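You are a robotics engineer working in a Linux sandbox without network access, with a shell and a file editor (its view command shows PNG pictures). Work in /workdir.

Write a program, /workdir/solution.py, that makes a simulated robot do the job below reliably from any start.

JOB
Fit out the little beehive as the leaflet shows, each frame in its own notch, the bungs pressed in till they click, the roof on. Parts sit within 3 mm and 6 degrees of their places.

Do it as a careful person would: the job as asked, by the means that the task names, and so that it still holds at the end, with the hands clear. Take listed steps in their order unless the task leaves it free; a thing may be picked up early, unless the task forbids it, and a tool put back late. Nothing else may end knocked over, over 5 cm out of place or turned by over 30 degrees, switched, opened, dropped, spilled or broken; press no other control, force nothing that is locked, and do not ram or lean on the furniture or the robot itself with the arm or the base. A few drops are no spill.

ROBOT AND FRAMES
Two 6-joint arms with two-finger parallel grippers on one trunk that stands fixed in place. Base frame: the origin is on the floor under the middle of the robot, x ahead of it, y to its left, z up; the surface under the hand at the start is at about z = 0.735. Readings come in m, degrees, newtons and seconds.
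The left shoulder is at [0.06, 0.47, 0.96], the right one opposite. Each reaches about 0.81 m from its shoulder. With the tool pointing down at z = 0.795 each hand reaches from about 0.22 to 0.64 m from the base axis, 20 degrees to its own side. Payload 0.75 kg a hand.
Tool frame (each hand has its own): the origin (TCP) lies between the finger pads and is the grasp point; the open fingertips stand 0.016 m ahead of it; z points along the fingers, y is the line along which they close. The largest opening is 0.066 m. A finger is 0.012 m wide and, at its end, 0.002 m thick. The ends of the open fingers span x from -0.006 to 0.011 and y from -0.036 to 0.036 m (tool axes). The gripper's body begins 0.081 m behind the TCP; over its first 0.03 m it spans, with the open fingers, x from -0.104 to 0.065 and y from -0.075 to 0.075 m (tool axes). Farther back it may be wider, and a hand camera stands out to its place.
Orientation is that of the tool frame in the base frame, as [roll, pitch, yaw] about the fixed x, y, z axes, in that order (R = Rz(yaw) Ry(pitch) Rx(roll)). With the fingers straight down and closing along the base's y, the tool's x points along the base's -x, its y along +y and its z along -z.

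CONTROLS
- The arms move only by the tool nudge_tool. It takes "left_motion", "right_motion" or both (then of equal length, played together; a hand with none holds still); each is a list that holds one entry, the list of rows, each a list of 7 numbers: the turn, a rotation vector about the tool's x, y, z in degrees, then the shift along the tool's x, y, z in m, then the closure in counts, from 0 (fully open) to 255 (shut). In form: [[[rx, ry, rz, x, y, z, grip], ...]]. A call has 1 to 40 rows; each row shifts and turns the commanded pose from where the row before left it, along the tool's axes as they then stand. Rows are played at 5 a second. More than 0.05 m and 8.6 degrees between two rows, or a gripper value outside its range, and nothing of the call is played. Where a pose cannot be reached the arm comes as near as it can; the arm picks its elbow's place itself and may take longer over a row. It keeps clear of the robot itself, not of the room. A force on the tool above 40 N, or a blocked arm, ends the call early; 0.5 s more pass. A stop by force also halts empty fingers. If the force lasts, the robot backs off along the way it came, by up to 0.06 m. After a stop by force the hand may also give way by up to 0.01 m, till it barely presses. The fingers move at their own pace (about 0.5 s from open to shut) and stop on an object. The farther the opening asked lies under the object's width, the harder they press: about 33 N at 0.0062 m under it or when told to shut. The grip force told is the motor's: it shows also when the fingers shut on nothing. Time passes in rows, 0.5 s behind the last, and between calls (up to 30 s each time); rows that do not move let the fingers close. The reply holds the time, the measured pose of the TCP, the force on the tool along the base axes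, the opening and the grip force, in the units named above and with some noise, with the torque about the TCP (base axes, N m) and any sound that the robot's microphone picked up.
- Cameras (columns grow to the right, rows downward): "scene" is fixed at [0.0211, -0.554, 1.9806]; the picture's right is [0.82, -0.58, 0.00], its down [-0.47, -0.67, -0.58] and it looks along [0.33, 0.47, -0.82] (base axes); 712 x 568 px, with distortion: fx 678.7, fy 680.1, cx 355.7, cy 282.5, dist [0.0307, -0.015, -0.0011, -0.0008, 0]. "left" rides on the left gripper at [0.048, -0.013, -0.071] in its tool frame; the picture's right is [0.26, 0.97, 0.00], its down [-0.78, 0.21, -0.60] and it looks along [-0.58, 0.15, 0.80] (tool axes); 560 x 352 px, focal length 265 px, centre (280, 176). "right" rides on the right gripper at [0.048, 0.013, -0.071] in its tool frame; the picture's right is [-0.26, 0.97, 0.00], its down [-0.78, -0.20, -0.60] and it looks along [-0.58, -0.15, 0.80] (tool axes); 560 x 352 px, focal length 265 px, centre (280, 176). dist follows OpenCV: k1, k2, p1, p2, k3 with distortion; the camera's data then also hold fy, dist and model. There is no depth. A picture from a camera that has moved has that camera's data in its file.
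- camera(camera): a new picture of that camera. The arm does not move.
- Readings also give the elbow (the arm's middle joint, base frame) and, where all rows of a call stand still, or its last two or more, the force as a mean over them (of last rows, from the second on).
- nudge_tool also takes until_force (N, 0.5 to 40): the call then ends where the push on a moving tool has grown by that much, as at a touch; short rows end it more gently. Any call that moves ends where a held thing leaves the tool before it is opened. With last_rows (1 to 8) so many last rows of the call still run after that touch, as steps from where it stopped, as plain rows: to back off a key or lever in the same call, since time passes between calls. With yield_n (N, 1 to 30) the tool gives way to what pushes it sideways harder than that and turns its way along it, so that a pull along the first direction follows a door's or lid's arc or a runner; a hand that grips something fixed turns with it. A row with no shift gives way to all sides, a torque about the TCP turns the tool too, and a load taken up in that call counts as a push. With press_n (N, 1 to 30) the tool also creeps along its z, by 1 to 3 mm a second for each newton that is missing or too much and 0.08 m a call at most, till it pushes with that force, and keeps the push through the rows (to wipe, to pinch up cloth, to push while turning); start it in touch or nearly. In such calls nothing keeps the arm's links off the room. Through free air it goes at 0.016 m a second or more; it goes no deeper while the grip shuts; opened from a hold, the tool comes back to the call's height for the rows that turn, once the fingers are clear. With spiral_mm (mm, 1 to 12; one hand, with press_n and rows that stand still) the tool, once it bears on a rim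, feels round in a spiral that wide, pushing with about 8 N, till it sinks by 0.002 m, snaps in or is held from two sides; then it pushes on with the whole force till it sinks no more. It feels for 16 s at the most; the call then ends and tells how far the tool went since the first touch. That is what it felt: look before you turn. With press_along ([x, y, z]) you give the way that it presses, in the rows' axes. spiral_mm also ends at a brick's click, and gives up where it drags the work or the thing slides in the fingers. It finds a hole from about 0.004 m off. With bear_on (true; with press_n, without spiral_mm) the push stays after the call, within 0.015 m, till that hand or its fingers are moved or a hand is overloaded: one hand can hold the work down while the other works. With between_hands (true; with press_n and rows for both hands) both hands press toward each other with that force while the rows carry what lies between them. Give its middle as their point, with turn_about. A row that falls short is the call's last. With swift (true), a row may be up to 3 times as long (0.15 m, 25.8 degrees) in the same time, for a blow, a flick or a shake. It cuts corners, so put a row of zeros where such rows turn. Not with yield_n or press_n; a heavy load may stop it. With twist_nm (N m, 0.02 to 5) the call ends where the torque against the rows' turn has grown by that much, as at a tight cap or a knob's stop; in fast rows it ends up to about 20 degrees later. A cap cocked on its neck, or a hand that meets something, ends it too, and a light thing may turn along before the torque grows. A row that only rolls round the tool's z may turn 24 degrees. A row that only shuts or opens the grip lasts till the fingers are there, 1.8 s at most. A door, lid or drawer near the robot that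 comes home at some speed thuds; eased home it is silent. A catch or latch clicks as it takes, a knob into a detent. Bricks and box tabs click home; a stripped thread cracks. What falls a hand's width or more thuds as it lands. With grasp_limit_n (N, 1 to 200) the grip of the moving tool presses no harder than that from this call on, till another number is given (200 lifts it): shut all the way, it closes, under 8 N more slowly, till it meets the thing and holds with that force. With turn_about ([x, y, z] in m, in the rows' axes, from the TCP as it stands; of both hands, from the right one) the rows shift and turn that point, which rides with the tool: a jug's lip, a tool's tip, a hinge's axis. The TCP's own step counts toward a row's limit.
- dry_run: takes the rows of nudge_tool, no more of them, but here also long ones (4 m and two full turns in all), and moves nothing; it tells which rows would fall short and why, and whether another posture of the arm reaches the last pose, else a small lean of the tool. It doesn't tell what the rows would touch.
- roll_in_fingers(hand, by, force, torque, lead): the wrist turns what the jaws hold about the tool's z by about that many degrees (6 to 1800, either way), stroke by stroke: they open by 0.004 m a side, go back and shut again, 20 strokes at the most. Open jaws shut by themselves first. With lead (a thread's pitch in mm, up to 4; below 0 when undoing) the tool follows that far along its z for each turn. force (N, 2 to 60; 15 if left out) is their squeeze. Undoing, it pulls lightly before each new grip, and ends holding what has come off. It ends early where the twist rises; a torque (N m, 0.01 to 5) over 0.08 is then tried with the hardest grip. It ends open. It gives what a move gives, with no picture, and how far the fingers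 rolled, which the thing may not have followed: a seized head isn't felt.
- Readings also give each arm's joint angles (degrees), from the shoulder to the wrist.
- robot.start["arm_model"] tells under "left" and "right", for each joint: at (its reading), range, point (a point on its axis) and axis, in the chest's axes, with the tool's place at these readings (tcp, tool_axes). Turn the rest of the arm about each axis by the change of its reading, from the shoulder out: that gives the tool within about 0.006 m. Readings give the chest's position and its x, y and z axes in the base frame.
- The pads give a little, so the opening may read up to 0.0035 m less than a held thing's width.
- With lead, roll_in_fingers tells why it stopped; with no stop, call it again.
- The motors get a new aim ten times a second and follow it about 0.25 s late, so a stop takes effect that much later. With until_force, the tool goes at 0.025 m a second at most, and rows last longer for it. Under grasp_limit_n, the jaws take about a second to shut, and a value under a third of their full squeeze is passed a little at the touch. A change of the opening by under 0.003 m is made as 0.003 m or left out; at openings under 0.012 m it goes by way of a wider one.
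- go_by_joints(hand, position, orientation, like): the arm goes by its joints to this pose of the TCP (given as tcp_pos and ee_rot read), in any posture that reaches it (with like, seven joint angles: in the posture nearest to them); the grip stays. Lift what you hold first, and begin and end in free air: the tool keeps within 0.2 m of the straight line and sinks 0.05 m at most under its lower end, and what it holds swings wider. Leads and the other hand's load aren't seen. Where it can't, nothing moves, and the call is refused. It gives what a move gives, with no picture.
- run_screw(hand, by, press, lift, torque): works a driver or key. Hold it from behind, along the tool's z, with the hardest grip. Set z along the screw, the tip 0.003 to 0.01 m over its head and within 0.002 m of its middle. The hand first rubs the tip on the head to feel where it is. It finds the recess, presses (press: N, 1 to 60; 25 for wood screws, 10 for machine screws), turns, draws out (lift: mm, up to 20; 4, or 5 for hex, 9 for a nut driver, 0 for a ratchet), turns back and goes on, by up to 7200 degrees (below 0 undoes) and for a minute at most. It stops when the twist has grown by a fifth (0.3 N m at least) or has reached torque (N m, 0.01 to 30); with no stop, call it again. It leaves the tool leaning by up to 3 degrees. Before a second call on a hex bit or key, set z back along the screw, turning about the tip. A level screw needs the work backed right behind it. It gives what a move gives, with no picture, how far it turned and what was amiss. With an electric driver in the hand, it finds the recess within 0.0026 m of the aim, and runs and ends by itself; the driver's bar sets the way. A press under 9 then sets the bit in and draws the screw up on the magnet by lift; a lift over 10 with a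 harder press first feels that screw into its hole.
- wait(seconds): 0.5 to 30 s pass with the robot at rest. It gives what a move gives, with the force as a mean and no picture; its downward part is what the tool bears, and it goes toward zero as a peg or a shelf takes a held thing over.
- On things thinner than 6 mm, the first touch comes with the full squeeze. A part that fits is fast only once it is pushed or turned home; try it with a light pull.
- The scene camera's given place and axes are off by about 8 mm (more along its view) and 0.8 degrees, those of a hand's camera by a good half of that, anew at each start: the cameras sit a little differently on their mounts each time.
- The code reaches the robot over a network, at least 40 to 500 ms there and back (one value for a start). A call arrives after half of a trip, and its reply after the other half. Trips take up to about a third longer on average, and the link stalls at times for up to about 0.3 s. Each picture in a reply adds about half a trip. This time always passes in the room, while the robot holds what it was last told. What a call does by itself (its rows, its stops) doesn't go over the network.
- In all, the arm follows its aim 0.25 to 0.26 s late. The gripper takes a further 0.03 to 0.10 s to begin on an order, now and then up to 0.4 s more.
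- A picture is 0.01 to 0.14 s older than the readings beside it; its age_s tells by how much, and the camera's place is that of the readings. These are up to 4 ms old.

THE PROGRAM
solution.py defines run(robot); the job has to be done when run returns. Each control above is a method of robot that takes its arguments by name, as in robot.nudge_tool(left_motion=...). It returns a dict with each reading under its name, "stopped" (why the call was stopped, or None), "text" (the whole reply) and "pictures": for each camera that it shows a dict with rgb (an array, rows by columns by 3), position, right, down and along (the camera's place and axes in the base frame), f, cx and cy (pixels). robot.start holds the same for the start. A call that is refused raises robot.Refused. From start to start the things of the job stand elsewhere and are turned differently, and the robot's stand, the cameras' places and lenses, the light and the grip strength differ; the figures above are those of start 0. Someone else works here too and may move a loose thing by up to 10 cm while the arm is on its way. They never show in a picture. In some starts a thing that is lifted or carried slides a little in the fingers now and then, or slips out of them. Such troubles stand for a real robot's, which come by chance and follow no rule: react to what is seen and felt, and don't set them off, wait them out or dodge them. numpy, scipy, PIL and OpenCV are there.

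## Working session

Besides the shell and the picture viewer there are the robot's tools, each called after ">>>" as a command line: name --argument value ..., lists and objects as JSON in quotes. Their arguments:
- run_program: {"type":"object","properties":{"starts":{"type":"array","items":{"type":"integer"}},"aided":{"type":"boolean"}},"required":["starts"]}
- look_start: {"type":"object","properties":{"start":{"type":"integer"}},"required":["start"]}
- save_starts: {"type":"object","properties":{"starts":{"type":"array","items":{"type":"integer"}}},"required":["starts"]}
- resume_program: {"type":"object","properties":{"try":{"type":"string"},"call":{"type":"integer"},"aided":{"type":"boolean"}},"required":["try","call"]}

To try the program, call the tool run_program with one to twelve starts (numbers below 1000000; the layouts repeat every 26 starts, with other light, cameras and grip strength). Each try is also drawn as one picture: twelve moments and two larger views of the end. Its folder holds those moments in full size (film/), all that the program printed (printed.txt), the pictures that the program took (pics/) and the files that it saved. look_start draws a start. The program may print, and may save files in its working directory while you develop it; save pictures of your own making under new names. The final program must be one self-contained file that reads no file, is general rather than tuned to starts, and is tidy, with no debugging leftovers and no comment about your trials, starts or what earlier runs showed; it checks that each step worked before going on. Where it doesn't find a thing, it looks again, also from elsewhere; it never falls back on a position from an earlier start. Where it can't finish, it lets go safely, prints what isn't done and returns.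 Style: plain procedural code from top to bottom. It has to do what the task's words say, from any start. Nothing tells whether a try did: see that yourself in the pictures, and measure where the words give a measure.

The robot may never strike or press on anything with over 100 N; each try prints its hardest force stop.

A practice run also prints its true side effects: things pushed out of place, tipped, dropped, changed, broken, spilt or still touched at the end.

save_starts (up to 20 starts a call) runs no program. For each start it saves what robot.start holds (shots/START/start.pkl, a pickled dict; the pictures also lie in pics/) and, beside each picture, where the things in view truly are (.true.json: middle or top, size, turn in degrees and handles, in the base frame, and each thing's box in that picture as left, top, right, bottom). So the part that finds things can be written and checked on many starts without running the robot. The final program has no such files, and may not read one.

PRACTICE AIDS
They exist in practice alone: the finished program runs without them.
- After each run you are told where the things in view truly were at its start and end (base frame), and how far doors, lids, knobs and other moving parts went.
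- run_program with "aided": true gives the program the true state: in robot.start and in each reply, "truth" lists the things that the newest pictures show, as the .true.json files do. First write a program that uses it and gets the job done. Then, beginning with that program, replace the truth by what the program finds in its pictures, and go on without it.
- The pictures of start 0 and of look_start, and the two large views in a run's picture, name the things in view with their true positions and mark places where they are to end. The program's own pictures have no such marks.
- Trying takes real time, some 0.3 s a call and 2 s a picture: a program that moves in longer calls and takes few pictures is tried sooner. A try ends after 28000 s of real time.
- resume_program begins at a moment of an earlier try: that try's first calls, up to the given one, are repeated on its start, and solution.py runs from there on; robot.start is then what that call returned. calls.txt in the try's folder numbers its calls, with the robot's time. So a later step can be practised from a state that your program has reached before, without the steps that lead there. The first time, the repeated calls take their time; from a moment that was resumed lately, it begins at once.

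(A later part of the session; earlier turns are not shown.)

```bash
cd /workdir && cat src/a_geo.py src/b_models.py src/c_vision.py
```

```text
"""Fits out the little beehive with two arms, guided by the cameras.

Every thing of the kit is a set of convex solids whose edges are fitted to the pictures. The hive
serves to calibrate both arms; then each part is found, gripped, measured in the fingers, put in
its place and checked there. Lengths are in m, those of the solids in mm, angles in degrees.
"""
import itertools

import cv2
import numpy as np
from scipy.optimize import linear_sum_assignment, lsq_linear
from scipy.spatial import ConvexHull, KDTree
from scipy.spatial.transform import Rotation

random = np.random.default_rng(1)
X, Y, Z = np.eye(3)


# ---------------------------------------------------------------- poses

def turn(axis, degrees):
    """Rotation matrices about axis 0, 1 or 2."""
    angle = np.radians(degrees)
    i, j = (axis + 1) % 3, (axis + 2) % 3
    R = np.zeros(np.shape(angle) + (3, 3))
    R[..., axis, axis] = 1
    R[..., i, i] = R[..., j, j] = np.cos(angle)
    R[..., j, i], R[..., i, j] = np.sin(angle), -np.sin(angle)
    return R


def pose(R=np.eye(3), p=(0, 0, 0)):
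    T = np.zeros(np.broadcast_shapes(R.shape[:-2], np.shape(p)[:-1]) + (4, 4))
    T[..., :3, :3], T[..., :3, 3], T[..., 3, 3] = R, p, 1
    return T


def shift(p):
    return pose(p=p)


def inverse(T):
    R = np.swapaxes(T[..., :3, :3], -1, -2)
    return pose(R, -(R @ T[..., :3, 3:])[..., 0])


def apply(T, points):
    return np.asarray(points) @ np.swapaxes(T[..., :3, :3], -1, -2) + T[..., None, :3, 3]


def as_pose(step):
    """The pose of a step: a shift and a rotation vector in radians."""
    return pose(Rotation.from_rotvec(step[..., 3:]).as_matrix(), step[..., :3])


def as_step(T):
    return np.concatenate([T[..., :3, 3], Rotation.from_matrix(T[..., :3, :3]).as_rotvec()], -1)


def adjoint(T):
    """Carries a small step in the frame T over into the frame that T is given in."""
    R = T[:3, :3]
    return np.block([[R, np.cross(T[:3, 3], R.T).T], [0 * R, R]])


def spread(mm, degrees):
    """Standard deviations of a step."""
    return np.r_[np.broadcast_to(mm, 3) / 1000, np.radians(np.broadcast_to(degrees, 3))]


def covariance(mm, degrees, frame=np.eye(4)):
    """Covariance of a step whose deviations are given in another frame."""
    root = adjoint(frame) * spread(mm, degrees)
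    return root @ root.T


def between(start, end, count):
    """Poses along the straight way from start to end, the start left out."""
    return start @ as_pose(np.linspace(0, 1, count + 1)[1:, None] * as_step(inverse(start) @ end))


def apart(A, B):
    """Distance and angle between two poses."""
    step = as_step(inverse(A) @ B)
    return np.linalg.norm(step[..., :3], axis=-1), np.degrees(np.linalg.norm(step[..., 3:], axis=-1))


# ---------------------------------------------------------------- shapes of the kit

def box(x0, x1, y0, y1, z0, z1):
    return np.array([[x, y, z] for x in (x0, x1) for y in (y0, y1) for z in (z0, z1)], float)


def bevelled(x0, x1, y0, y1, z0, z1, by):
    return np.vstack([box(x0, x1, y0, y1, z0, z1 - by), box(x0 + by, x1 - by, y0 + by, y1 - by, z0, z1)])


def rounded(x0, x1, y0, y1, z0, z1, by):
    return np.vstack([box(x0, x1, y0 + by, y1 - by, z0 + by, z1 - by), box(x0 + by, x1 - by, y0, y1, z0 + by, z1 - by),
                      box(x0 + by, x1 - by, y0 + by, y1 - by, z0, z1)])


def ring(x, y, z, radius, count=24):
    angle = np.arange(count) * 2 * np.pi / count
    return np.c_[x + radius * np.cos(angle), y + radius * np.sin(angle), np.full(count, z)]


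def turned(x, y, profile, count=24):
    return np.vstack([ring(x, y, z, radius, count) for z, radius in profile])


def mirrored(axis, *solids):
    flip = 1 - 2 * np.eye(3)[axis]
    return list(solids) + [(stuff, corners * flip) for stuff, corners in solids]


NOTCHES = [(97, 19.1), (63, 19.1), (29, 19.1), (-5, 19.1), (-39, 19.1), (-66, 11.1), (-95, 15.1)]


def hive_solids():
    """The hive: x leads from its entrance to its back, z up from its feet."""
    solids = [('teal', box(-66, 66, -127, 127, 13.6, 23.4)), ('teal', rounded(-85, -60, -40.2, 40.2, 12, 21.8, 2)),
              ('black', box(-66.3, -66, -20, 20, 21.8, 33.8))]
    solids += mirrored(0, ('teal', box(59.9, 66, -114.9, 114.9, 23.4, 116.1)),
                       ('wood', box(49.8, 59.9, -114.9, 114.9, 23.4, 98.9)))
    solids += mirrored(1, ('teal', box(-66, 66, 114.9, 127, 23.4, 116.1)),
                       ('metal', box(-81.6, -66, 25.8, 31, 21.8, 39.8)),
                       ('metal', box(-81.6, -79.1, 18, 25.8, 21.8, 39.8)),
                       ('wood', rounded(-124.2, -60, 19.9, 36.2, 2, 11.8, 2)),
                       ('peg', turned(-101, 28, [(11.8, 2.9), (23.8, 2.9), (24.9, 2)], 12)),
                       *mirrored(0, ('wood', box(48, 62.5, 100.5, 116.8, 0, 13.6))))
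    edges = [114.9] + [y + side * width / 2 for y, width in NOTCHES for side in (1, -1)] + [-114.9]
    for high, low in zip(edges[::2], edges[1::2]):
        crest = box(49.8, 59.9, low + (low > -114), high - (high < 114), 115, 117)
        solids += mirrored(0, ('wood', np.vstack([box(49.8, 59.9, low, high, 98.9, 115), crest])))
    return solids


def frame_solids(bar, comb):
    return [(bar, box(-59, 59, -9, 9, 71, 82)), ('comb', box(-39, 39, -comb, comb, 7, 71)),
            ('wood', box(-39, 39, -8, 8, 0, 7))] + mirrored(0, ('wood', box(39, 45.5, -8, 8, 0, 71)))


def holder_solids(x, y, height):
    return (mirrored(1, ('holder', box(-x, x, y - 3.3, y, 0, height)))
            + mirrored(0, ('holder', box(x - 3.3, x, 3.3 - y, y - 3.3, 0, height))))


def finger_solids(width):
    """The fingers in the tool's frame: a wedge, a bulge and a base each."""
    wedge = np.array([[8, 0.36, 16.2], [-1.55, 0.1, 15.6], [8, 1.85, 16.2], [-1.55, 1.6, 15.6],
                      [21, 7, -47], [-27.5, 7.2, -57], [21, 28.8, -47], [-27.5, 33, -57]])
    bulge = turned(14.5, -51.4, [(7.8, 12.9), (25, 12.9)], 16)[:, [0, 2, 1]]
    aside = Y * width * 500
    return mirrored(1, ('wedge', wedge + aside), ('bulge', bulge + aside), ('base', box(-25, 24, 8, 25, -68, -54) + aside))


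HAND_BODY = [('rail', box(-27, 30, -75, 75, -111, -81)), ('motor', box(-30, 30, -25, 25, -215, -111)),
             ('bracket', box(-65, -30, -14, 14, -135, -112)), ('camera', box(30, 65, -25, 25, -90, -62)),
             ('block', apply(pose(turn(1, 25), [-82.5, 0, -104.6]), box(-22, 22, -22, 22, -30, 0)))]
SOLIDS = {
    'hive': hive_solids(),
    'block': [('red', box(-6, 6, -25, 25, 8, 30)), ('red', bevelled(-6, 6, -13, 13, 30, 44, 1))]
    + mirrored(1, ('red', box(-6, 6, 6, 25, 0, 8))),
    'landing': [('yellow', box(-19.5, 19.5, -40, 40, 0, 7.6)), ('yellow', bevelled(-19.5, -9.5, -18, 18, 7.6, 19.6, 1))],
    'honey': frame_solids('yellow', 8),
    'brood': frame_solids('brown', 8),
    'foundation': frame_solids('white', 1.5),
    'excluder': [('metal', box(-59, 59, -5, 5, 76.5, 87)), ('metal', box(-42.3, 42.3, -3, 3, 0, 8))]
    + mirrored(0, ('metal', box(42.3, 48.2, -3, 3, 0, 76.5))),
    'feeder': [('green', box(-59, 59, -7, 7, 73.3, 84))] + mirrored(1, ('green', box(-47, 47, 14, 17.1, 0, 72.8)))
    + mirrored(0, ('green', box(44, 47, -14, 14, 0, 72.8))) + [('green', box(-44, 44, -14, 14, 0, 3.2))],
    'crown': [('wood', box(-66, 66, -127, 127, 3.9, 10.6)), ('wood', box(-57.6, 57.6, -7, 7, 10.6, 27.8))]
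    + mirrored(0, ('wood', box(57.6, 66, -127, 127, 10.6, 30)))
    + mirrored(1, ('wood', box(-57.6, 57.6, 118.4, 127, 10.6, 30)), ('wood', box(-47.5, 47.5, 94, 113, 0, 3.9))),
    'bung': [('black', turned(0, 0, [(7, 14), (20.8, 14), (22, 12.8)])), ('cork', turned(0, 0, [(0, 7.5), (1.5, 9), (7, 9)]))],
    'roof': [('teal', bevelled(-8, 8, -45, 45, 38.8, 58.7, 1.5)), ('tin', box(-75.8, 75.8, -136.8, 136.8, 32.7, 38.8)),
             ('teal', box(-75, 75, -136, 136, 0, 32.7))],
    'frame holder': holder_solids(50, 12.8, 12),
    'excluder holder': holder_solids(51.6, 6.6, 10),
    'board': [('grey', box(-175, 155, -440, 440, -9, 0))],
    'table': [('wood', box(-2000, 2000, -2000, 2000, -500, -9))],
    'stand': [('black', box(-500, 180, -650, 650, 0, 840))] + mirrored(1, ('black', box(-20, 140, 390, 550, 840, 1010))),
    'leaflet': [('paper', box(0, 150, -235, 235, 0, 305))],
    'clutter': [('any', box(-400, 300, -700, 700, 0, 95))],
}
HOLES = {'landing': [ring(4, y, 7.6, 3.55, 16) for y in (-28, 28)], 'crown': [ring(0, y, 10.6, 9.4) for y in (-69.5, 69.5)]}


def build_model(solids, holes=(), gap=2.0):
    """Points along those edges of the solids that can show, and the solids' bounding planes."""
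    planes, edges = [], [(a, b, Z, Z, -1) for hole in holes for a, b in zip(hole, np.roll(hole, 1, 0))]
    for number, (_, corners) in enumerate(solids):
        hull = ConvexHull(corners)
        faces = hull.equations
        planes.append(faces[np.unique(faces.round(4) + 0.0, axis=0, return_index=True)[1]])
        for face, neighbours in enumerate(hull.neighbors):
            for corner, other in enumerate(neighbours):
                if other > face and faces[face, :3] @ faces[other, :3] < 0.9999:
                    ends = corners[np.delete(hull.simplices[face], corner)]
                    edges.append((*ends, faces[face, :3], faces[other, :3], number))
    start, end, first, second, solid = map(np.array, zip(*edges))
    length = np.linalg.norm(end - start, axis=1)
    count = np.maximum(1, np.round(length / gap)).astype(int)
    edge = np.repeat(np.arange(len(edges)), count)
    points = start[edge] + (end - start)[edge] * np.concatenate([(np.arange(n) + 0.5) / n for n in count])[:, None]
    first, second, solid = first[edge], second[edge], solid[edge]
    most = max(map(len, planes))
    planes = np.array([np.resize(faces, (most, 4)) for faces in planes])

    # An edge is gone where a solid of the same stuff continues one of its faces, or where it is buried.
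    ways = np.array([first - second, second - first, first + second])
    inside = np.array([(planes[..., :3] @ (points + 0.2 * way).T + planes[..., 3:]).max(1) < 0 for way in ways])
    inside &= np.arange(len(solids))[:, None] != solid
    beside = np.where(inside.any(1), inside.argmax(1), -1)
    filled = (beside >= 0).sum(0)
    stuff = np.array([name for name, _ in solids] + ['hole'])
    keep = (solid < 0) | (filled % 2 == 0) | ((filled == 1) & (stuff[beside[:2].max(0)] != stuff[solid]))
    outward = ways[np.where(beside[2] < 0, 2, np.where(beside[0] < 0, 0, 1)), np.arange(len(points))]
    samples = dict(points=points / 1000, along=((end - start) / count[:, None])[edge] / 1000, outward=outward / 4000,
                   first=first, second=second, stuff=stuff[solid], convex=(filled == 0) & (solid >= 0),
                   smooth=(solid >= 0) & ((first * second).sum(1) > 0.85))
    boxes = np.array([[corners.min(0), corners.max(0)] for _, corners in solids]) / 1000
    return dict({key: value[keep] for key, value in samples.items()}, planes=planes * [1, 1, 1, 0.001], boxes=boxes,
                outline=box(*np.c_[boxes[:, 0].min(0), boxes[:, 1].max(0)].ravel()))


def surface_points(solids, gap):
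    """The solids' corners, and points on their faces about gap apart."""
    points = []
    for _, corners in solids:
        triangles = corners[ConvexHull(corners).simplices]
        count = int(2 * np.ptp(corners, axis=0).max() / gap) + 1
        shares = np.array([(i, j, count - i - j) for i in range(count + 1) for j in range(count + 1 - i)]) / count
        dense = np.vstack([corners, *(shares @ triangles)])
        points += [corners[::len(corners) // 12 + 1], dense[np.unique(np.round(dense / gap), axis=0, return_index=True)[1]]]
    return np.unique(np.vstack(points), axis=0) / 1000


MODELS = {kind: build_model(solids, HOLES.get(kind, ()), 2.0 if kind not in ('table', 'stand', 'clutter') else 200)
          for kind, solids in SOLIDS.items()}


# ---------------------------------------------------------------- fitting shapes to pictures

def project(picture, points):
    """Pixels of points that are given in the camera's frame."""
    depth = np.maximum(points[..., 2], 1e-3)
    x, y = points[..., 0] / depth, points[..., 1] / depth
    if picture.get('dist') is not None:
        k1, k2, p1, p2 = picture['dist'][:4]
        r = np.minimum(x * x + y * y, 1)
        radial = 1 + k1 * r + k2 * r * r
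        x, y = x * radial + 2 * p1 * x * y + p2 * (r + 2 * x * x), y * radial + p1 * (r + 2 * y * y) + 2 * p2 * x * y
    return np.stack([picture['f'] * x + picture['cx'], (picture.get('fy') or picture['f']) * y + picture['cy']], -1) - 0.5


def pixel_values(image, pixels, outside):
    column, row = np.moveaxis(np.round(pixels).astype(int), -1, 0)
    height, width = image.shape[:2]
    values = image[np.clip(row, 0, height - 1), np.clip(column, 0, width - 1)]
    values[(column < 2) | (column > width - 3) | (row < 2) | (row > height - 3)] = outside
    return values


def develop(shot):
    """A picture of the robot with what the fitting needs; 'view' takes points into the camera's frame."""
    axes = Rotation.from_matrix(np.array([shot['right'], shot['down'], shot['along']], float).T).as_matrix()
    return dict(shot, view=inverse(pose(axes, shot['position'])), hidden=np.zeros(shot['rgb'].shape[:2], bool),
                light=cv2.GaussianBlur(shot['rgb'].astype(np.float32) + 30, (0, 0), 0.7),
                hsv=cv2.cvtColor(cv2.GaussianBlur(shot['rgb'].astype(np.float32), (0, 0), 1), cv2.COLOR_RGB2HSV))


def mask_of(picture, solids, T):
    """The pixels that solids at the pose T cover."""
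    mask = np.zeros(picture['rgb'].shape[:2], np.uint8)
    for _, corners in solids:
        local = apply(picture['view'] @ T, corners / 1000)
        if local[:, 2].max() > 0.01:
            cv2.fillConvexPoly(mask, cv2.convexHull(np.clip(project(picture, local), -9000, 9000).round().astype(np.int32)), 1)
    return cv2.dilate(mask, np.ones((5, 5), np.uint8)) > 0


def free_share(model, eye, points):
    """How much of each line of sight from eye to the points is free of the model's solids."""
    if len(points) > 3000:
        return np.concatenate([free_share(model, eye, half) for half in np.array_split(points, 2)])
    planes = model['planes'].astype(np.float32)
    height = (planes[..., :3] @ eye.astype(np.float32) + planes[..., 3])[..., None]
    rise = planes[..., :3] @ (points - eye).T.astype(np.float32)
    crossing = -height / np.where(rise == 0, np.float32(1e-12), rise)
    entry = np.where(rise < 0, crossing, 0).max(1)
    return np.where(entry < np.where(rise >= 0, crossing, 1).min(1), entry, 1).min(0)


def unscreened(eye, points, screens):
    """Which of the points can be seen from eye past the screens (model, pose)."""
    seen = np.ones(len(points), bool)
    for model, T in screens:
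        seen[seen] = free_share(model, apply(inverse(T), [eye])[0], apply(inverse(T), points[seen])) == 1
    return seen


def shown(picture, model, T, screens=(), in_view=True):
    """Edge points of the model at the pose T that the camera can see, about three pixels apart."""
    local = picture['view'] @ T
    eye = inverse(local)[:3, 3]
    points = apply(local, model['points'])
    pixels = project(picture, points)
    first, second = (((eye - model['points']) * model[face]).sum(1) > 0 for face in ('first', 'second'))
    good = (points[:, 2] > 0.015) & (~model['smooth'] | (first != second)) & (first | second | ~model['convex'])
    if in_view:
        good &= ~pixel_values(picture['hidden'], pixels, True)
    index = np.flatnonzero(good)
    size = np.linalg.norm(project(picture, points[index] + model['along'][index] @ local[:3, :3].T) - pixels[index], axis=1)
    index = index[np.diff(np.floor(np.cumsum(np.minimum(size / 3, 1))), prepend=0) > 0]
    lifted = apply(T, model['points'][index] + model['outward'][index])
    index = index[unscreened(inverse(picture['view'])[:3, 3], lifted, [(model, T), *screens])]

    # An edge that shows close behind a nearer one would be mistaken for it.
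    pairs = index[KDTree(pixels[index]).query_pairs(4, output_type='ndarray')]
    depth = points[pairs, 2]
    return np.setdiff1d(index, pairs[depth > depth[:, ::-1] * (1 + 12 / picture['f'])])


def edge_offsets(picture, model, T, index, reach):
    """For each edge point: pixels to the nearest edge of the picture, its strength, how a step of T moves the point,
    and the variance of the offset, which counts in that real edges are rounded."""
    local = picture['view'] @ T
    points = apply(local, model['points'][index])
    pixels = project(picture, points)
    tangent = project(picture, points + 0.1 * model['along'][index] @ local[:3, :3].T) - pixels
    tangent /= np.linalg.norm(tangent, axis=1, keepdims=True) + 1e-12
    normal = np.c_[-tangent[:, 1], tangent[:, 0]]
    slope = np.c_[normal, -(normal * points[:, :2]).sum(1) / points[:, 2]] * (picture['f'] / points[:, 2:]) @ local[:3, :3]
    ticks = np.arange(-reach - 1, reach + 1.01, 0.5)
    line = pixels[:, None] + ticks[:, None] * normal[:, None]
    profile = sum(cv2.remap(picture['light'], (line + side * tangent[:, None]).astype(np.float32), None, cv2.INTER_LINEAR,
                            borderMode=cv2.BORDER_REPLICATE) for side in (-1.2, 0, 1.2))
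    contrast = np.linalg.norm((profile[:, 2:] - profile[:, :-2]) / profile.mean(1, keepdims=True), axis=2)
    before, here, after, ticks = contrast[:, :-2], contrast[:, 1:-1], contrast[:, 2:], ticks[2:-2]
    peak = (here >= before) & (here > after) & (here > 0.03) & ~pixel_values(picture['hidden'], line[:, 2:-2], True)
    merit = peak * np.sqrt(np.minimum(here, 0.6)) * np.exp(-0.5 * (ticks / (0.6 * reach)) ** 2)
    best = np.arange(len(index)), merit.argmax(1)
    found = merit[best] > 0
    offset = ticks[best[1]] + 0.25 * (before - after)[best] / np.minimum((before - 2 * here + after)[best], -1e-6)
    return (found * offset, found * np.minimum(here[best] / 0.15, 1), np.c_[slope, np.cross(model['points'][index], slope)],
            reach ** 2 / 2 + (0.0015 * picture['f'] / points[:, 2]) ** 2)


def refine(views, T, expected, doubt, reaches=(8, 5, 3, 2, 2)):
    """Fits a pose to the edges in views (picture, model, screens), given what was expected and with what covariance."""
    prior = np.linalg.inv(doubt)
    for number, reach in enumerate(reaches):
        if number % 2 == 0:
            indices = [shown(picture, model, T, screens) for picture, model, screens in views]
        found = [edge_offsets(picture, model, T, index, reach) for (picture, model, _), index in zip(views, indices) if len(index)]
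        if not found:
            return dict(pose=expected, doubt=doubt, score=0.0, count=0, strain=0.0)
        offset, strength, jacobian, variance = map(np.concatenate, zip(*found))
        away, step = as_step(inverse(expected) @ T), np.zeros(6)
        for scale in (0.5, 0.5, 0.3, 0.3):
            weight = strength / (1 + ((offset - jacobian @ step) / (scale * reach)) ** 2) ** 2 / variance
            information = jacobian.T * weight @ jacobian + prior
            step = np.linalg.solve(information, jacobian.T * weight @ offset - prior @ away)
        T = T @ as_pose(step)
    score = np.mean(strength * np.exp(-0.5 * ((offset - jacobian @ step) / 0.8) ** 2))
    return dict(pose=T, doubt=np.linalg.inv(information), score=score, count=len(offset), strain=(away + step) @ prior @ (away + step))


def edge_maps(picture, blur):
    """How near each pixel lies to an edge, for each of twelve directions."""
    if ('edges', blur) not in picture:
        across, down = (cv2.Sobel(np.log(picture['light']), -1, *way) / 8 for way in ((1, 0), (0, 1)))
        a, b, c = (across * across).sum(2), (down * down).sum(2), (across * down).sum(2)
        strength, angle = np.clip((np.sqrt(a + b) - 0.02) / 0.1, 0, 1) * ~picture['hidden'], np.arctan2(2 * c, a - b)
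        disc = cv2.getStructuringElement(cv2.MORPH_ELLIPSE, (2 * blur + 1, 2 * blur + 1))
        maps = [cv2.GaussianBlur(strength * np.maximum(np.cos(angle - k * np.float32(np.pi / 6)), 0) ** 6, (0, 0), 0.8) for k in range(12)]
        maps = np.dstack([cv2.GaussianBlur(cv2.dilate(one, disc), (0, 0), 0.6 * blur) for one in maps])
        maps[picture['hidden']] = maps[:2] = maps[-2:] = maps[:, :2] = maps[:, -2:] = 0.2
        picture['edges', blur] = (250 * maps).astype(np.uint8)
    return picture['edges', blur]


def rough_scores(picture, model, poses, index, blur):
    """How well these edge points lie on the picture's edges, for many poses."""
    maps, scores = edge_maps(picture, blur), []
    index = index[::len(index) // 90 + 1]
    for first in range(0, len(poses), 4000):
        local = (picture['view'] @ poses[first:first + 4000]).astype(np.float32)
        pixels = project(picture, apply(local, model['points'][index].astype(np.float32)))
        tangent = project(picture, apply(local, (model['points'] + model['along'])[index].astype(np.float32))) - pixels
        direction = np.round(np.arctan2(tangent[..., 0], -tangent[..., 1]) * (12 / np.pi)).astype(int) % 12
        column, row = (np.clip(pixels[..., k] + 0.5, 0, maps.shape[1 - k] - 1).astype(int) for k in (0, 1))
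        scores.append(maps[row, column, direction].sum(1) / 250 / max(len(index), 1))
    return np.concatenate(scores)


def merit(fit):
    return (fit['score'] - 0.3) * fit['count'] - fit['strain'] / 2


def search(views, expected, doubt, tries=3000, keep=5):
    """Like refine, but it first tries many poses that the covariance allows."""
    poses = expected @ as_pose(random.normal(size=(tries, 6)) @ np.linalg.cholesky(doubt).T)
    scores = sum(rough_scores(picture, model, poses, shown(picture, model, expected, screens), 4) for picture, model, screens in views)
    starts = [expected, *poses[np.argsort(-scores)[:keep]]]
    return max((refine(views, start, expected, doubt, (10, 8, 5, 3, 2, 2)) for start in starts), key=merit)
```

```bash
cd /workdir && cat src/d_arm.py src/e_space.py src/f_look.py
```

```text
# ---------------------------------------------------------------- the arms

HANDS = ('left', 'right')
OTHER = {'left': 'right', 'right': 'left'}
SIDE = {'left': -1, 'right': 1}
UPPER_ARM, FOREARM, TOOL = np.array([0.06, 0, 0.2999]), 0.3, 0.19973
STRAIGHT = np.degrees(np.arctan2(UPPER_ARM[0], UPPER_ARM[2]))
LOWEST, HIGHEST = np.array([-175, -104, 15, -175, 8, -175]), np.array([175, 70, 178, 175, 126, 175])
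STIFFNESS = np.array([200, 265, 227, 57, 60, 10])
LOADS = {'roof': 2.3, 'crown board': 1.4}
OPEN = 0.066
arms, sounds = {}, []


def shoulder(hand):
    return np.array([0.06, -0.47 * SIDE[hand], 0.96])


def linkage(hand, q):
    """Elbow, wrist and tool pose that an arm without faults has at the joint angles q."""
    q = np.moveaxis(q, -1, 0)
    upper = turn(2, SIDE[hand] * q[0]) @ turn(1, q[1])
    lower = upper @ turn(1, q[2])
    elbow = shoulder(hand) + upper @ UPPER_ARM
    wrist = elbow + FOREARM * lower[..., 2]
    R = lower @ turn(2, SIDE[hand] * q[3]) @ turn(1, q[4]) @ turn(2, SIDE[hand] * q[5])
    return elbow, wrist, pose(R, wrist + TOOL * R[..., 2])


def tool_pose(hand, q=None):
    """Where the tool truly is when the joints read q, or as they read now."""
    arm = arms[hand]
    return arm['base'] @ linkage(hand, (arm['q'] if q is None else q) + arm['offsets'])[2] @ arm['flange']


def joints_for(hand, T):
    """Joint readings that bring the tool truly to the poses T; a straight elbow means out of reach."""
    arm = arms[hand]
    T = inverse(arm['base']) @ T @ inverse(arm['flange'])
    x, y, z = np.moveaxis(T[..., :3, 3] - TOOL * T[..., :3, 2] - shoulder(hand), -1, 0)
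    upper, square = np.linalg.norm(UPPER_ARM), x * x + y * y + z * z
    bend = np.arccos(np.clip((square - upper ** 2 - FOREARM ** 2) / (2 * upper * FOREARM), -1, 1))
    lift = np.arctan2(np.hypot(x, y), z) - np.arctan2(FOREARM * np.sin(bend), upper + FOREARM * np.cos(bend))
    waist = np.arctan2(y, x)
    M = np.swapaxes(turn(2, np.degrees(waist)) @ turn(1, np.degrees(lift + bend)), -1, -2) @ T[..., :3, :3]
    q = np.degrees(np.stack([waist, lift, bend, np.arctan2(M[..., 1, 2], M[..., 0, 2]), np.arccos(np.clip(M[..., 2, 2], -1, 1)),
                             np.arctan2(M[..., 2, 1], -M[..., 2, 0])], -1))
    return q * [SIDE[hand], 1, 1, SIDE[hand], 1, SIDE[hand]] + [0, -STRAIGHT, STRAIGHT, 0, 0, 0] - arm['offsets']


def joint_room(q):
    """Degrees left to the nearest limit of a joint."""
    return np.minimum(q - LOWEST, HIGHEST - q).min(-1)


def derivative(function, values, size=0.01):
    """Steps in its own frame that the pose function(values) makes for a change of each value."""
    back = inverse(function(values))
    return np.array([as_step(back @ function(values + size * unit)) for unit in np.eye(len(values))]).T / size


def note_pose(hand, read):
    """Sharpens the coarse joint readings with the finer reading of the tool's pose."""
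    arm, noise = arms[hand], spread(0.1, 0.05)
    jacobian = derivative(lambda q: linkage(hand, q)[2], arm['q']) / noise[:, None]
    miss = as_step(inverse(linkage(hand, arm['q'])[2]) @ read) / noise
    arm['q'] = arm['q'] + np.linalg.solve(jacobian.T @ jacobian + np.eye(6) / 0.06 ** 2, jacobian.T @ miss)


def read_pose(hand, reply):
    return pose(Rotation.from_euler('xyz', reply[hand + '_ee_rot'], degrees=True).as_matrix(), reply[hand + '_tcp_pos'])


def note_readings(reply):
    sounds.append(str(reply.get('heard')))
    for hand, arm in arms.items():
        arm['q'], arm['width'] = np.delete(reply[hand + '_joint angles'], 2), reply[hand + '_grip_width']
        arm['force'] = np.array(reply[hand + '_wrist_force'])
        note_pose(hand, read_pose(hand, reply))
    return reply


def lever_of(hand, q):
    T = linkage(hand, q)[2]
    return np.hypot(*(T[:3, 3] - 0.12 * T[:3, 2] - shoulder(hand))[:2])


def lag(hand, q, way):
    """How far the soft joints rest from their command after moving this way (1, -1, or 0 for the middle)."""
    lever, load = lever_of(hand, q), LOADS.get(arms[hand]['held'], 0)
    forward = np.array([-0.1, 1.3 * lever - 0.45, -0.2, -0.15, -0.05, -0.15])
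    backward = np.array([0.1, (5.4 + 0.4 * load) * lever - 0.05, 0.75 + 0.1 * load, 0.15, 0.35, 0.15])
    return (forward + backward + way * (forward - backward)) / 2


def grip_counts(width):
    return int(round(255 * (1 - np.clip(width / OPEN, 0, 1))))


def send(robot, hand, commands, **options):
    """Leads the arm's command through these joint angles, a row each, or more where a row would be too long."""
    arm, rows, reached = arms[hand], [], []
    for command in commands:
        start = reached[-1] if reached else arm['command']
        length, angle = apart(linkage(hand, start)[2], linkage(hand, command)[2])
        count = int(max(length / 0.04, angle / 7, np.abs(command - start).max() / 9)) + 1
        way = np.linspace(start, command, count + 1)
        poses = linkage(hand, way)[2]
        steps = as_step(inverse(poses[:-1]) @ poses[1:])
        rows += np.c_[np.degrees(steps[:, 3:]), steps[:, :3], np.full(count, grip_counts(arm['grip']))].tolist()
        reached += list(way[1:])
    for first in range(0, len(rows), 40):
        reply = note_readings(robot.nudge_tool(**{hand + '_motion': [rows[first:first + 40]]}, **options))
        arm['command'] = reached[:first + 40][-1]
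        if reply['stopped']:
            arm['command'] = arm['q'] - lag(hand, arm['q'], 0)
            return False
    return True


def follow(robot, hand, path, touching=False):
    """Moves the joints along a path, taking up their play wherever one of them turns back."""
    arm = arms[hand]
    before = last = arm['q']
    behind, way, commands = before - arm['command'], np.zeros(6), []
    for q in path:
        way = np.where(np.abs(q - last) > 0.02, np.sign(q - last), way)
        needed = np.where(way != 0, lag(hand, q, way), np.clip(behind, lag(hand, q, 1), lag(hand, q, -1)))
        if np.abs(needed - behind).max() > 0.6:
            commands.append(last - behind - 0.9 * (needed - behind))
        commands.append(q - needed)
        last, behind = q, needed
    done = send(robot, hand, commands)
    if done and not touching:
        behind = arm['q'] - arm['command']
        possible = np.clip(behind, lag(hand, arm['q'], 1), lag(hand, arm['q'], -1))
        moved = (way != 0) & (np.ptp(np.vstack([before, *path[:-1], arm['q']]), axis=0) > 0.1)
        arm['command'] = arm['command'] + 0.8 * (behind - np.where(moved, lag(hand, arm['q'], way), possible))
    return done


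def eased(start, end, hand):
    """Joint angles from start to end, slow at both ends."""
    length, angle = apart(tool_pose(hand, start), tool_pose(hand, end))
    count = int(max(length / 0.028, angle / 5, np.abs(end - start).max() / 5.5)) + 2
    return start + (end - start) * (1 - np.cos(np.linspace(0, np.pi, count + 1)[1:, None])) / 2


def straight(hand, start, end, pace):
    """Joint angles that take the tool straight from one pose to another near by."""
    length, angle = apart(start, end)
    return np.clip(joints_for(hand, between(start, end, int(max(length / pace, angle / 3)) + 1)), LOWEST, HIGHEST)


def set_grip(robot, hand, width, **options):
    arms[hand]['grip'] = width
    return send(robot, hand, [arms[hand]['command']], **options)


def start_arms(robot):
    for hand in HANDS:
        camera = inverse(develop(robot.start['pictures'][hand])['view'] @ read_pose(hand, robot.start))
        arms[hand] = dict(base=np.eye(4), offsets=np.zeros(6), flange=np.eye(4), given_camera=camera, camera=camera,
                          grip=OPEN, held=None)
    note_readings(robot.start)
    for hand, arm in arms.items():
        arm['command'] = arm['q'] - lag(hand, arm['q'], 0)


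# ---------------------------------------------------------------- keeping clear of the room

things = {}
FINGER_POINTS = np.vstack([surface_points(finger_solids(0)[:1], 7), surface_points(finger_solids(0)[1:3], 16)])
BODY_POINTS = surface_points(HAND_BODY, 22)


class Trouble(Exception):
    """A step that did not work out."""


def put_thing(name, kind, T):
    things[name] = dict(things.get(name, {}), kind=kind, pose=T)


def model_of(name):
    return MODELS[things[name]['kind']]


def standing(*but):
    """The things whose place is known and that no hand holds."""
    held = [arm['held'] for arm in arms.values()]
    return [name for name, thing in things.items() if thing['pose'] is not None and name not in held and name not in but]


def hand_points(width):
    """Points on the hand, and the room to leave around each."""
    finger = FINGER_POINTS + Y * width / 2
    points = np.vstack([finger, finger * [1, -1, 1], BODY_POINTS])
    return points, np.clip(-0.06 * points[:, 2], 0, 0.005)


def distance_to(model, points, far):
    """How far points in the model's frame lie outside the boxes round its solids, up to far."""
    boxes, points = model['boxes'].astype(np.float32), points.astype(np.float32)
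    distance = np.maximum(boxes[:, 0].min(0) - points, points - boxes[:, 1].max(0)).max(-1)
    x, y, z = points[distance < far].T.copy()
    least = np.full(len(x), far, np.float32)
    for (x0, y0, z0), (x1, y1, z1) in boxes:
        least = np.minimum(least, np.maximum.reduce([x0 - x, x - x1, y0 - y, y - y1, z0 - z, z - z1]))
    distance[distance < far] = least
    return np.minimum(distance, far)


def room_around(points, pad, but=(), far=0.05):
    """For sets of points (sets, points, 3): the least distance of each set to the standing things, up to far."""
    room = np.full(len(points), far)
    low, high = points.min(1), points.max(1)
    for name in standing(*but):
        model, T = model_of(name), things[name]['pose']
        corners = apply(T, model['outline'])
        near = np.maximum(corners.min(0) - high, low - corners.max(0)).max(1) < far + np.max(pad)
        if near.any():
            distance = distance_to(model, apply(inverse(T), points[near]), far + np.max(pad)) - pad
            room[near] = np.minimum(room[near], distance.min(1))
    return room


def arm_points(hand, q, width=None):
    """Points on the forearm and on the hand, as it is or else empty and opened so far, with the room to leave around each."""
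    arm = arms[hand]
    points, pad = hand_points(arm['grip'] if width is None else width)
    if arm['held'] and width is None:
        carried = apply(things[arm['held']]['in tool'], model_of(arm['held'])['points'][::5])
        points, pad = np.vstack([points, carried]), np.r_[pad, np.zeros(len(carried))]
    elbow, wrist, _ = linkage(hand, q + arm['offsets'])
    forearm = apply(arm['base'], elbow[:, None] + np.linspace(0, 1, 8)[:, None] * (wrist - elbow)[:, None])
    return np.concatenate([apply(tool_pose(hand, q), points), forearm], 1), np.r_[pad, np.full(8, 0.045)]


def arm_gap(points, pad, other, other_pad):
    """For each set of one arm's points: the least distance to any of the other arm's."""
    gap, nearest = KDTree(other.reshape(-1, 3)).query(points[:, ::-3], distance_upper_bound=0.15)
    return (gap - other_pad[nearest % len(other_pad)] - pad[::-3]).min(1)


def clearance(hand, q, width=None, coming=()):
    """For each of many sets of joint angles: the least distance to the room and to the other arm, also at its coming angles."""
    own, other = arm_points(hand, q, width), arm_points(OTHER[hand], np.array([arms[OTHER[hand]]['q'], *coming]))
    return np.minimum(room_around(*own), arm_gap(*own, *other) - 0.03)


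def raised(hand, q, height):
    """Joint angles with the hand so much higher, and drawn in as far as that takes."""
    T = shift(Z * height) @ tool_pose(hand, q)
    out = T[:3, 3] - TOOL * T[:3, 2] - apply(arms[hand]['base'], [shoulder(hand)])[0]
    T[:2, 3] += out[:2] * min(0, np.sqrt(max(0.58 ** 2 - out[2] ** 2, 0.01)) / np.hypot(*out[:2]) - 1)
    higher = joints_for(hand, T)
    if joint_room(higher) < 0 or np.abs(higher - q)[3:].max() > 60:
        higher[3:] = q[3:]
    return np.clip(higher, LOWEST, HIGHEST)


def way_grade(hand, stations):
    """How well a way keeps clear of everything, from 0 (too close) to 3; near its ends it may come as close as they are."""
    q = np.vstack([stations[0], *(eased(a, b, hand) for a, b in zip(stations, stations[1:]))])
    q = np.vstack([np.stack([q[:-1], (q[:-1] + q[1:]) / 2], 1).reshape(-1, 6), q[-1]])
    gone = np.r_[0, np.cumsum(np.linalg.norm(np.diff(tool_pose(hand, q)[:, :3, 3], axis=0), axis=1))]
    room = clearance(hand, q)
    return sum((room + 0.002 > np.minimum(np.minimum(room[0] + slope * gone, room[-1] + slope * (gone[-1] - gone)), margin)).all()
               for margin, slope in ((0.008, 0.1), (0.025, 0.1), (0.025, 0.3)))


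def ways_to(hand, goal):
    """Ways to try, each as a list of stations: the direct one, ever higher ones, and then detours."""
    start = arms[hand]['q']
    for ups in sorted(itertools.product((0, 0.04, 0.09, 0.15, 0.22), repeat=2), key=sum):
        yield [start, *(raised(hand, q, up) for q, up in zip((start, goal), ups) if up), goal]
    for _ in range(60):
        first, last = (raised(hand, q, random.uniform(0.02, 0.2)) for q in (start, goal))
        middle = (first + last) / 2 + random.normal(size=6) * [12, 10, 15, 25, 20, 25] - [0, 15, -10, 0, 0, 0]
        yield [start, first, np.clip(middle, LOWEST, HIGHEST), last, goal]


def travel(robot, hand, goal):
    """Takes the arm to these joint angles through free air."""
    grade, way = 0, None
    for number, stations in enumerate(ways_to(hand, goal)):
        grade, way = max((grade, way), (way_grade(hand, stations), stations), key=lambda one: one[0])
        if grade > (2 if number < 24 else 1):
            break
    if grade < 3: note('way grade', grade, number)  #D
    if way is None:
        raise Trouble('the %s arm finds no free way' % hand)
    if not follow(robot, hand, np.vstack([eased(a, b, hand) for a, b in zip(way, way[1:])])):
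        raise Trouble('the %s arm was stopped on its way' % hand)


def park(robot, hand):
    resting = np.array([-60, -25, 112, 0, 90, 0])
    if np.abs(arms[hand]['q'] - resting).max() > 5:
        travel(robot, hand, resting)


# ---------------------------------------------------------------- looking, and calibrating on the hive

BOARD_TOP, BOARD_THICKNESS = 0.744, 0.009
FAULTS = np.r_[1, 1, 1, 3, 2, 3, spread([18, 18, 6], 0.7), spread(1.5, 0.3)]
scene = {}


def photograph(robot, camera):
    picture = develop(robot.camera(camera=camera)['pictures'][camera])
    if camera in arms:
        arm = arms[camera]
        note_pose(camera, inverse(arm['given_camera'] @ picture['view']))
        picture.update(q=arm['q'], width=arm['width'])
        place_picture(picture, camera)
    else:
        picture['view'] = scene.get('view', picture['view'])
    for hand, arm in arms.items():
        if hand != camera and (arm['held'] or camera == 'scene'):
            picture['hidden'] |= mask_of(picture, finger_solids(arm['width']) + HAND_BODY, tool_pose(hand))
    return picture


def place_picture(picture, hand):
    tool = tool_pose(hand, picture['q'])
    picture['view'] = inverse(tool @ arms[hand]['camera'])
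    picture['hidden'] = mask_of(picture, finger_solids(picture['width']), tool)


def screens(*but):
    """What may stand in the way of a look."""
    held = [(model_of(arm['held']), tool_pose(hand) @ things[arm['held']]['in tool'])
            for hand, arm in arms.items() if arm['held'] not in (None, *but)]
    return held + [(model_of(name), things[name]['pose']) for name in standing('table', 'board', 'stand', 'clutter', *but)]


def viewpoints(hand, target, distances, elevations, count=2500):
    """Joint angles from which the hand's camera looks past the fingers at the target."""
    azimuth, roll = random.uniform(-180, 180, (2, count))
    sight = turn(2, azimuth) @ turn(1, 90 + random.uniform(*elevations, count)) @ turn(2, roll)
    camera = pose(sight @ turn(0, -17), target - sight[:, :, 2] * random.uniform(*distances, (count, 1)))
    q = joints_for(hand, camera @ inverse(arms[hand]['camera']))
    return q[(joint_room(q) > 8) & (np.abs(q[:, 3]) < 110)]


def sets_level(T, height):
    return pose(turn(2, np.degrees(np.arctan2(T[1, 0] - T[0, 1], T[0, 0] + T[1, 1]))), [T[0, 3], T[1, 3], height])


def find_hive(robot):
    """Finds the hive in the scene camera's picture. From here on, all places are reckoned from it."""
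    for _ in range(3):
        picture = photograph(robot, 'scene')
        x, y, yaw = (v.ravel() for v in np.meshgrid(np.arange(0.4, 0.7, 0.007), np.arange(-0.3, 0.3, 0.007), np.arange(-16, 17, 4)))
        poses = pose(turn(2, yaw), np.c_[x, y, np.full(len(x), BOARD_TOP)])
        scores = rough_scores(picture, MODELS['hive'], poses, shown(picture, MODELS['hive'], poses[len(poses) // 2]), 2)
        fits = []
        for start in poses[np.argsort(-scores)[:12]]:
            doubt = covariance([10, 10, 1], [0.2, 0.2, 3]) + covariance(8, 0.6, inverse(picture['view'] @ start))
            fits.append((refine([(picture, MODELS['hive'], ())], start, start, doubt, (5, 4, 3, 2, 2)), start, doubt))
        fit, start, doubt = max(fits, key=lambda one: one[0]['score'])
        if fit['score'] > 0.4:
            break
    else:
        raise Trouble('the hive was not found')
    views = [(picture, MODELS['hive'], ()), (picture, MODELS['board'], [(MODELS['hive'], fit['pose'])])]
    seen = refine(views, fit['pose'], start, doubt, (5, 4, 3, 2, 2))['pose']
    hive = sets_level(seen, BOARD_TOP)
    scene['view'] = picture['view'] = picture['view'] @ seen @ inverse(hive)
    for name in ('hive', 'board', 'table', 'clutter'):
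        put_thing(name, name, hive)
    put_thing('leaflet', 'leaflet', hive @ pose(turn(1, 32), [0.17, 0, -BOARD_THICKNESS]))
    return picture


def calibrate_camera(hand, pictures):
    """Finds the camera's true place on the hand from the outlines of the fingers."""
    views, given = [], arms[hand]['given_camera']
    for picture in pictures:
        model = build_model(finger_solids(picture['width']), gap=0.5)
        tips = (model['stuff'] == 'wedge') & (model['points'][:, 2] > -0.036)
        model.update({key: value[tips] for key, value in model.items() if len(value) == len(tips)}, smooth=tips[tips])
        views.append((dict(picture, view=np.eye(4), hidden=np.zeros_like(picture['hidden'])), model, ()))
    fit = search(views, inverse(given), covariance(3.5, 0.3, given), 6000, 8)
    arms[hand]['camera'] = inverse(fit['pose'])
    return fit['score'] > 0.6


def hive_in_camera(hand, q, faults):
    """Gives the arm these faults, in units of their usual size; returns where its camera would see the hive."""
    arm, values = arms[hand], faults * FAULTS
    arm.update(offsets=values[:6], base=shift(shoulder(hand)) @ as_pose(values[6:12]) @ shift(-shoulder(hand)),
               flange=as_pose(values[12:]))
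    return inverse(tool_pose(hand, q) @ arm['camera']) @ things['hive']['pose']


def fit_faults(hand, sightings):
    """The arm's faults that explain the sightings of the hive best, their covariance, and each sighting's misfit."""
    faults = np.zeros(len(FAULTS))
    for round_ in range(7):
        information, pull, misfits = np.eye(len(faults)), -faults, []
        for q, seen, doubt in sightings:
            jacobian = derivative(lambda values: hive_in_camera(hand, q, values), faults)
            miss, weight = as_step(inverse(hive_in_camera(hand, q, faults)) @ seen), np.linalg.inv(doubt)
            misfits.append(miss @ weight @ miss)
            weight = weight / (1 + misfits[-1] / 20 * (round_ > 2))
            information, pull = information + jacobian.T @ weight @ jacobian, pull + jacobian.T @ weight @ miss
        faults = faults + np.linalg.solve(information, pull)
    return faults, np.linalg.inv(information), np.array(misfits)


def telling_views(hand, count):
    """Views of the hive that together tell most about the arm's faults, in a handy order."""
    candidates = viewpoints(hand, apply(things['hive']['pose'], [[-0.02, 0, 0.08]])[0], (0.2, 0.3), (35, 80))
    candidates = candidates[clearance(hand, candidates, OPEN) > 0.04][:60]
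    rows = [derivative(lambda values: hive_in_camera(hand, q, values), np.zeros(len(FAULTS))) / spread(0.4, 0.15)[:, None]
            for q in candidates]
    hive_in_camera(hand, arms[hand]['q'], np.zeros(len(FAULTS)))
    information, chosen = np.eye(len(FAULTS)), []
    for _ in range(count):
        chosen.append(np.argmax([np.linalg.slogdet(information + row.T @ row)[1] for row in rows]))
        information = information + rows[chosen[-1]].T @ rows[chosen[-1]]
    return sorted(candidates[chosen], key=lambda q: q[5])


def sight_hive(hand, pictures):
    """Fits the hive to one picture after the other, each guided by those before, and gives the arm the faults that
    explain them. Sightings at odds with the rest are made anew. Returns how many agree."""
    sightings, (faults, doubt, misfits) = {}, fit_faults(hand, [])
    for _ in range(3):
        for number in sorted(set(range(len(pictures))) - set(sightings)):
            picture = pictures[number]
            jacobian = derivative(lambda values: hive_in_camera(hand, picture['q'], values), faults)
            noise = covariance(0.2, 0.04, inverse(hive_in_camera(hand, picture['q'], faults)))
            place_picture(picture, hand)
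            fit = search([(picture, MODELS['hive'], ())], things['hive']['pose'], jacobian @ doubt @ jacobian.T + 25 * noise, 8000)
            if fit['score'] > 0.55:
                sightings[number] = picture['q'], picture['view'] @ fit['pose'], fit['doubt'] + noise
                faults, doubt, misfits = fit_faults(hand, sightings.values())
        note('misfits', hand, list(sightings), misfits)  #D
        sightings = {number: sightings[number] for number, misfit in zip(sightings, misfits) if misfit < 20}
        faults, doubt, misfits = fit_faults(hand, sightings.values())
    hive_in_camera(hand, arms[hand]['q'], faults)
    return len(sightings)


def calibrate_arm(robot, hand):
    """Looks at the hive from several sides and works out how the arm and its camera differ from their readings."""
    pictures = []
    for count in (6, 4, 4):
        for q, width in zip(telling_views(hand, count), (OPEN, 0.045, 0.025, 0.035, 0.055, OPEN)):
            arms[hand]['grip'] = width
            travel(robot, hand, q)
            pictures.append(photograph(robot, hand))
        arms[hand]['grip'] = OPEN
        if calibrate_camera(hand, pictures) and sight_hive(hand, pictures) >= 6:
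            arms[hand]['open view'] = pictures[0]
            return put_thing('stand', 'stand', arms[hand]['base'])
    raise Trouble('the %s arm could not be calibrated' % hand)
```

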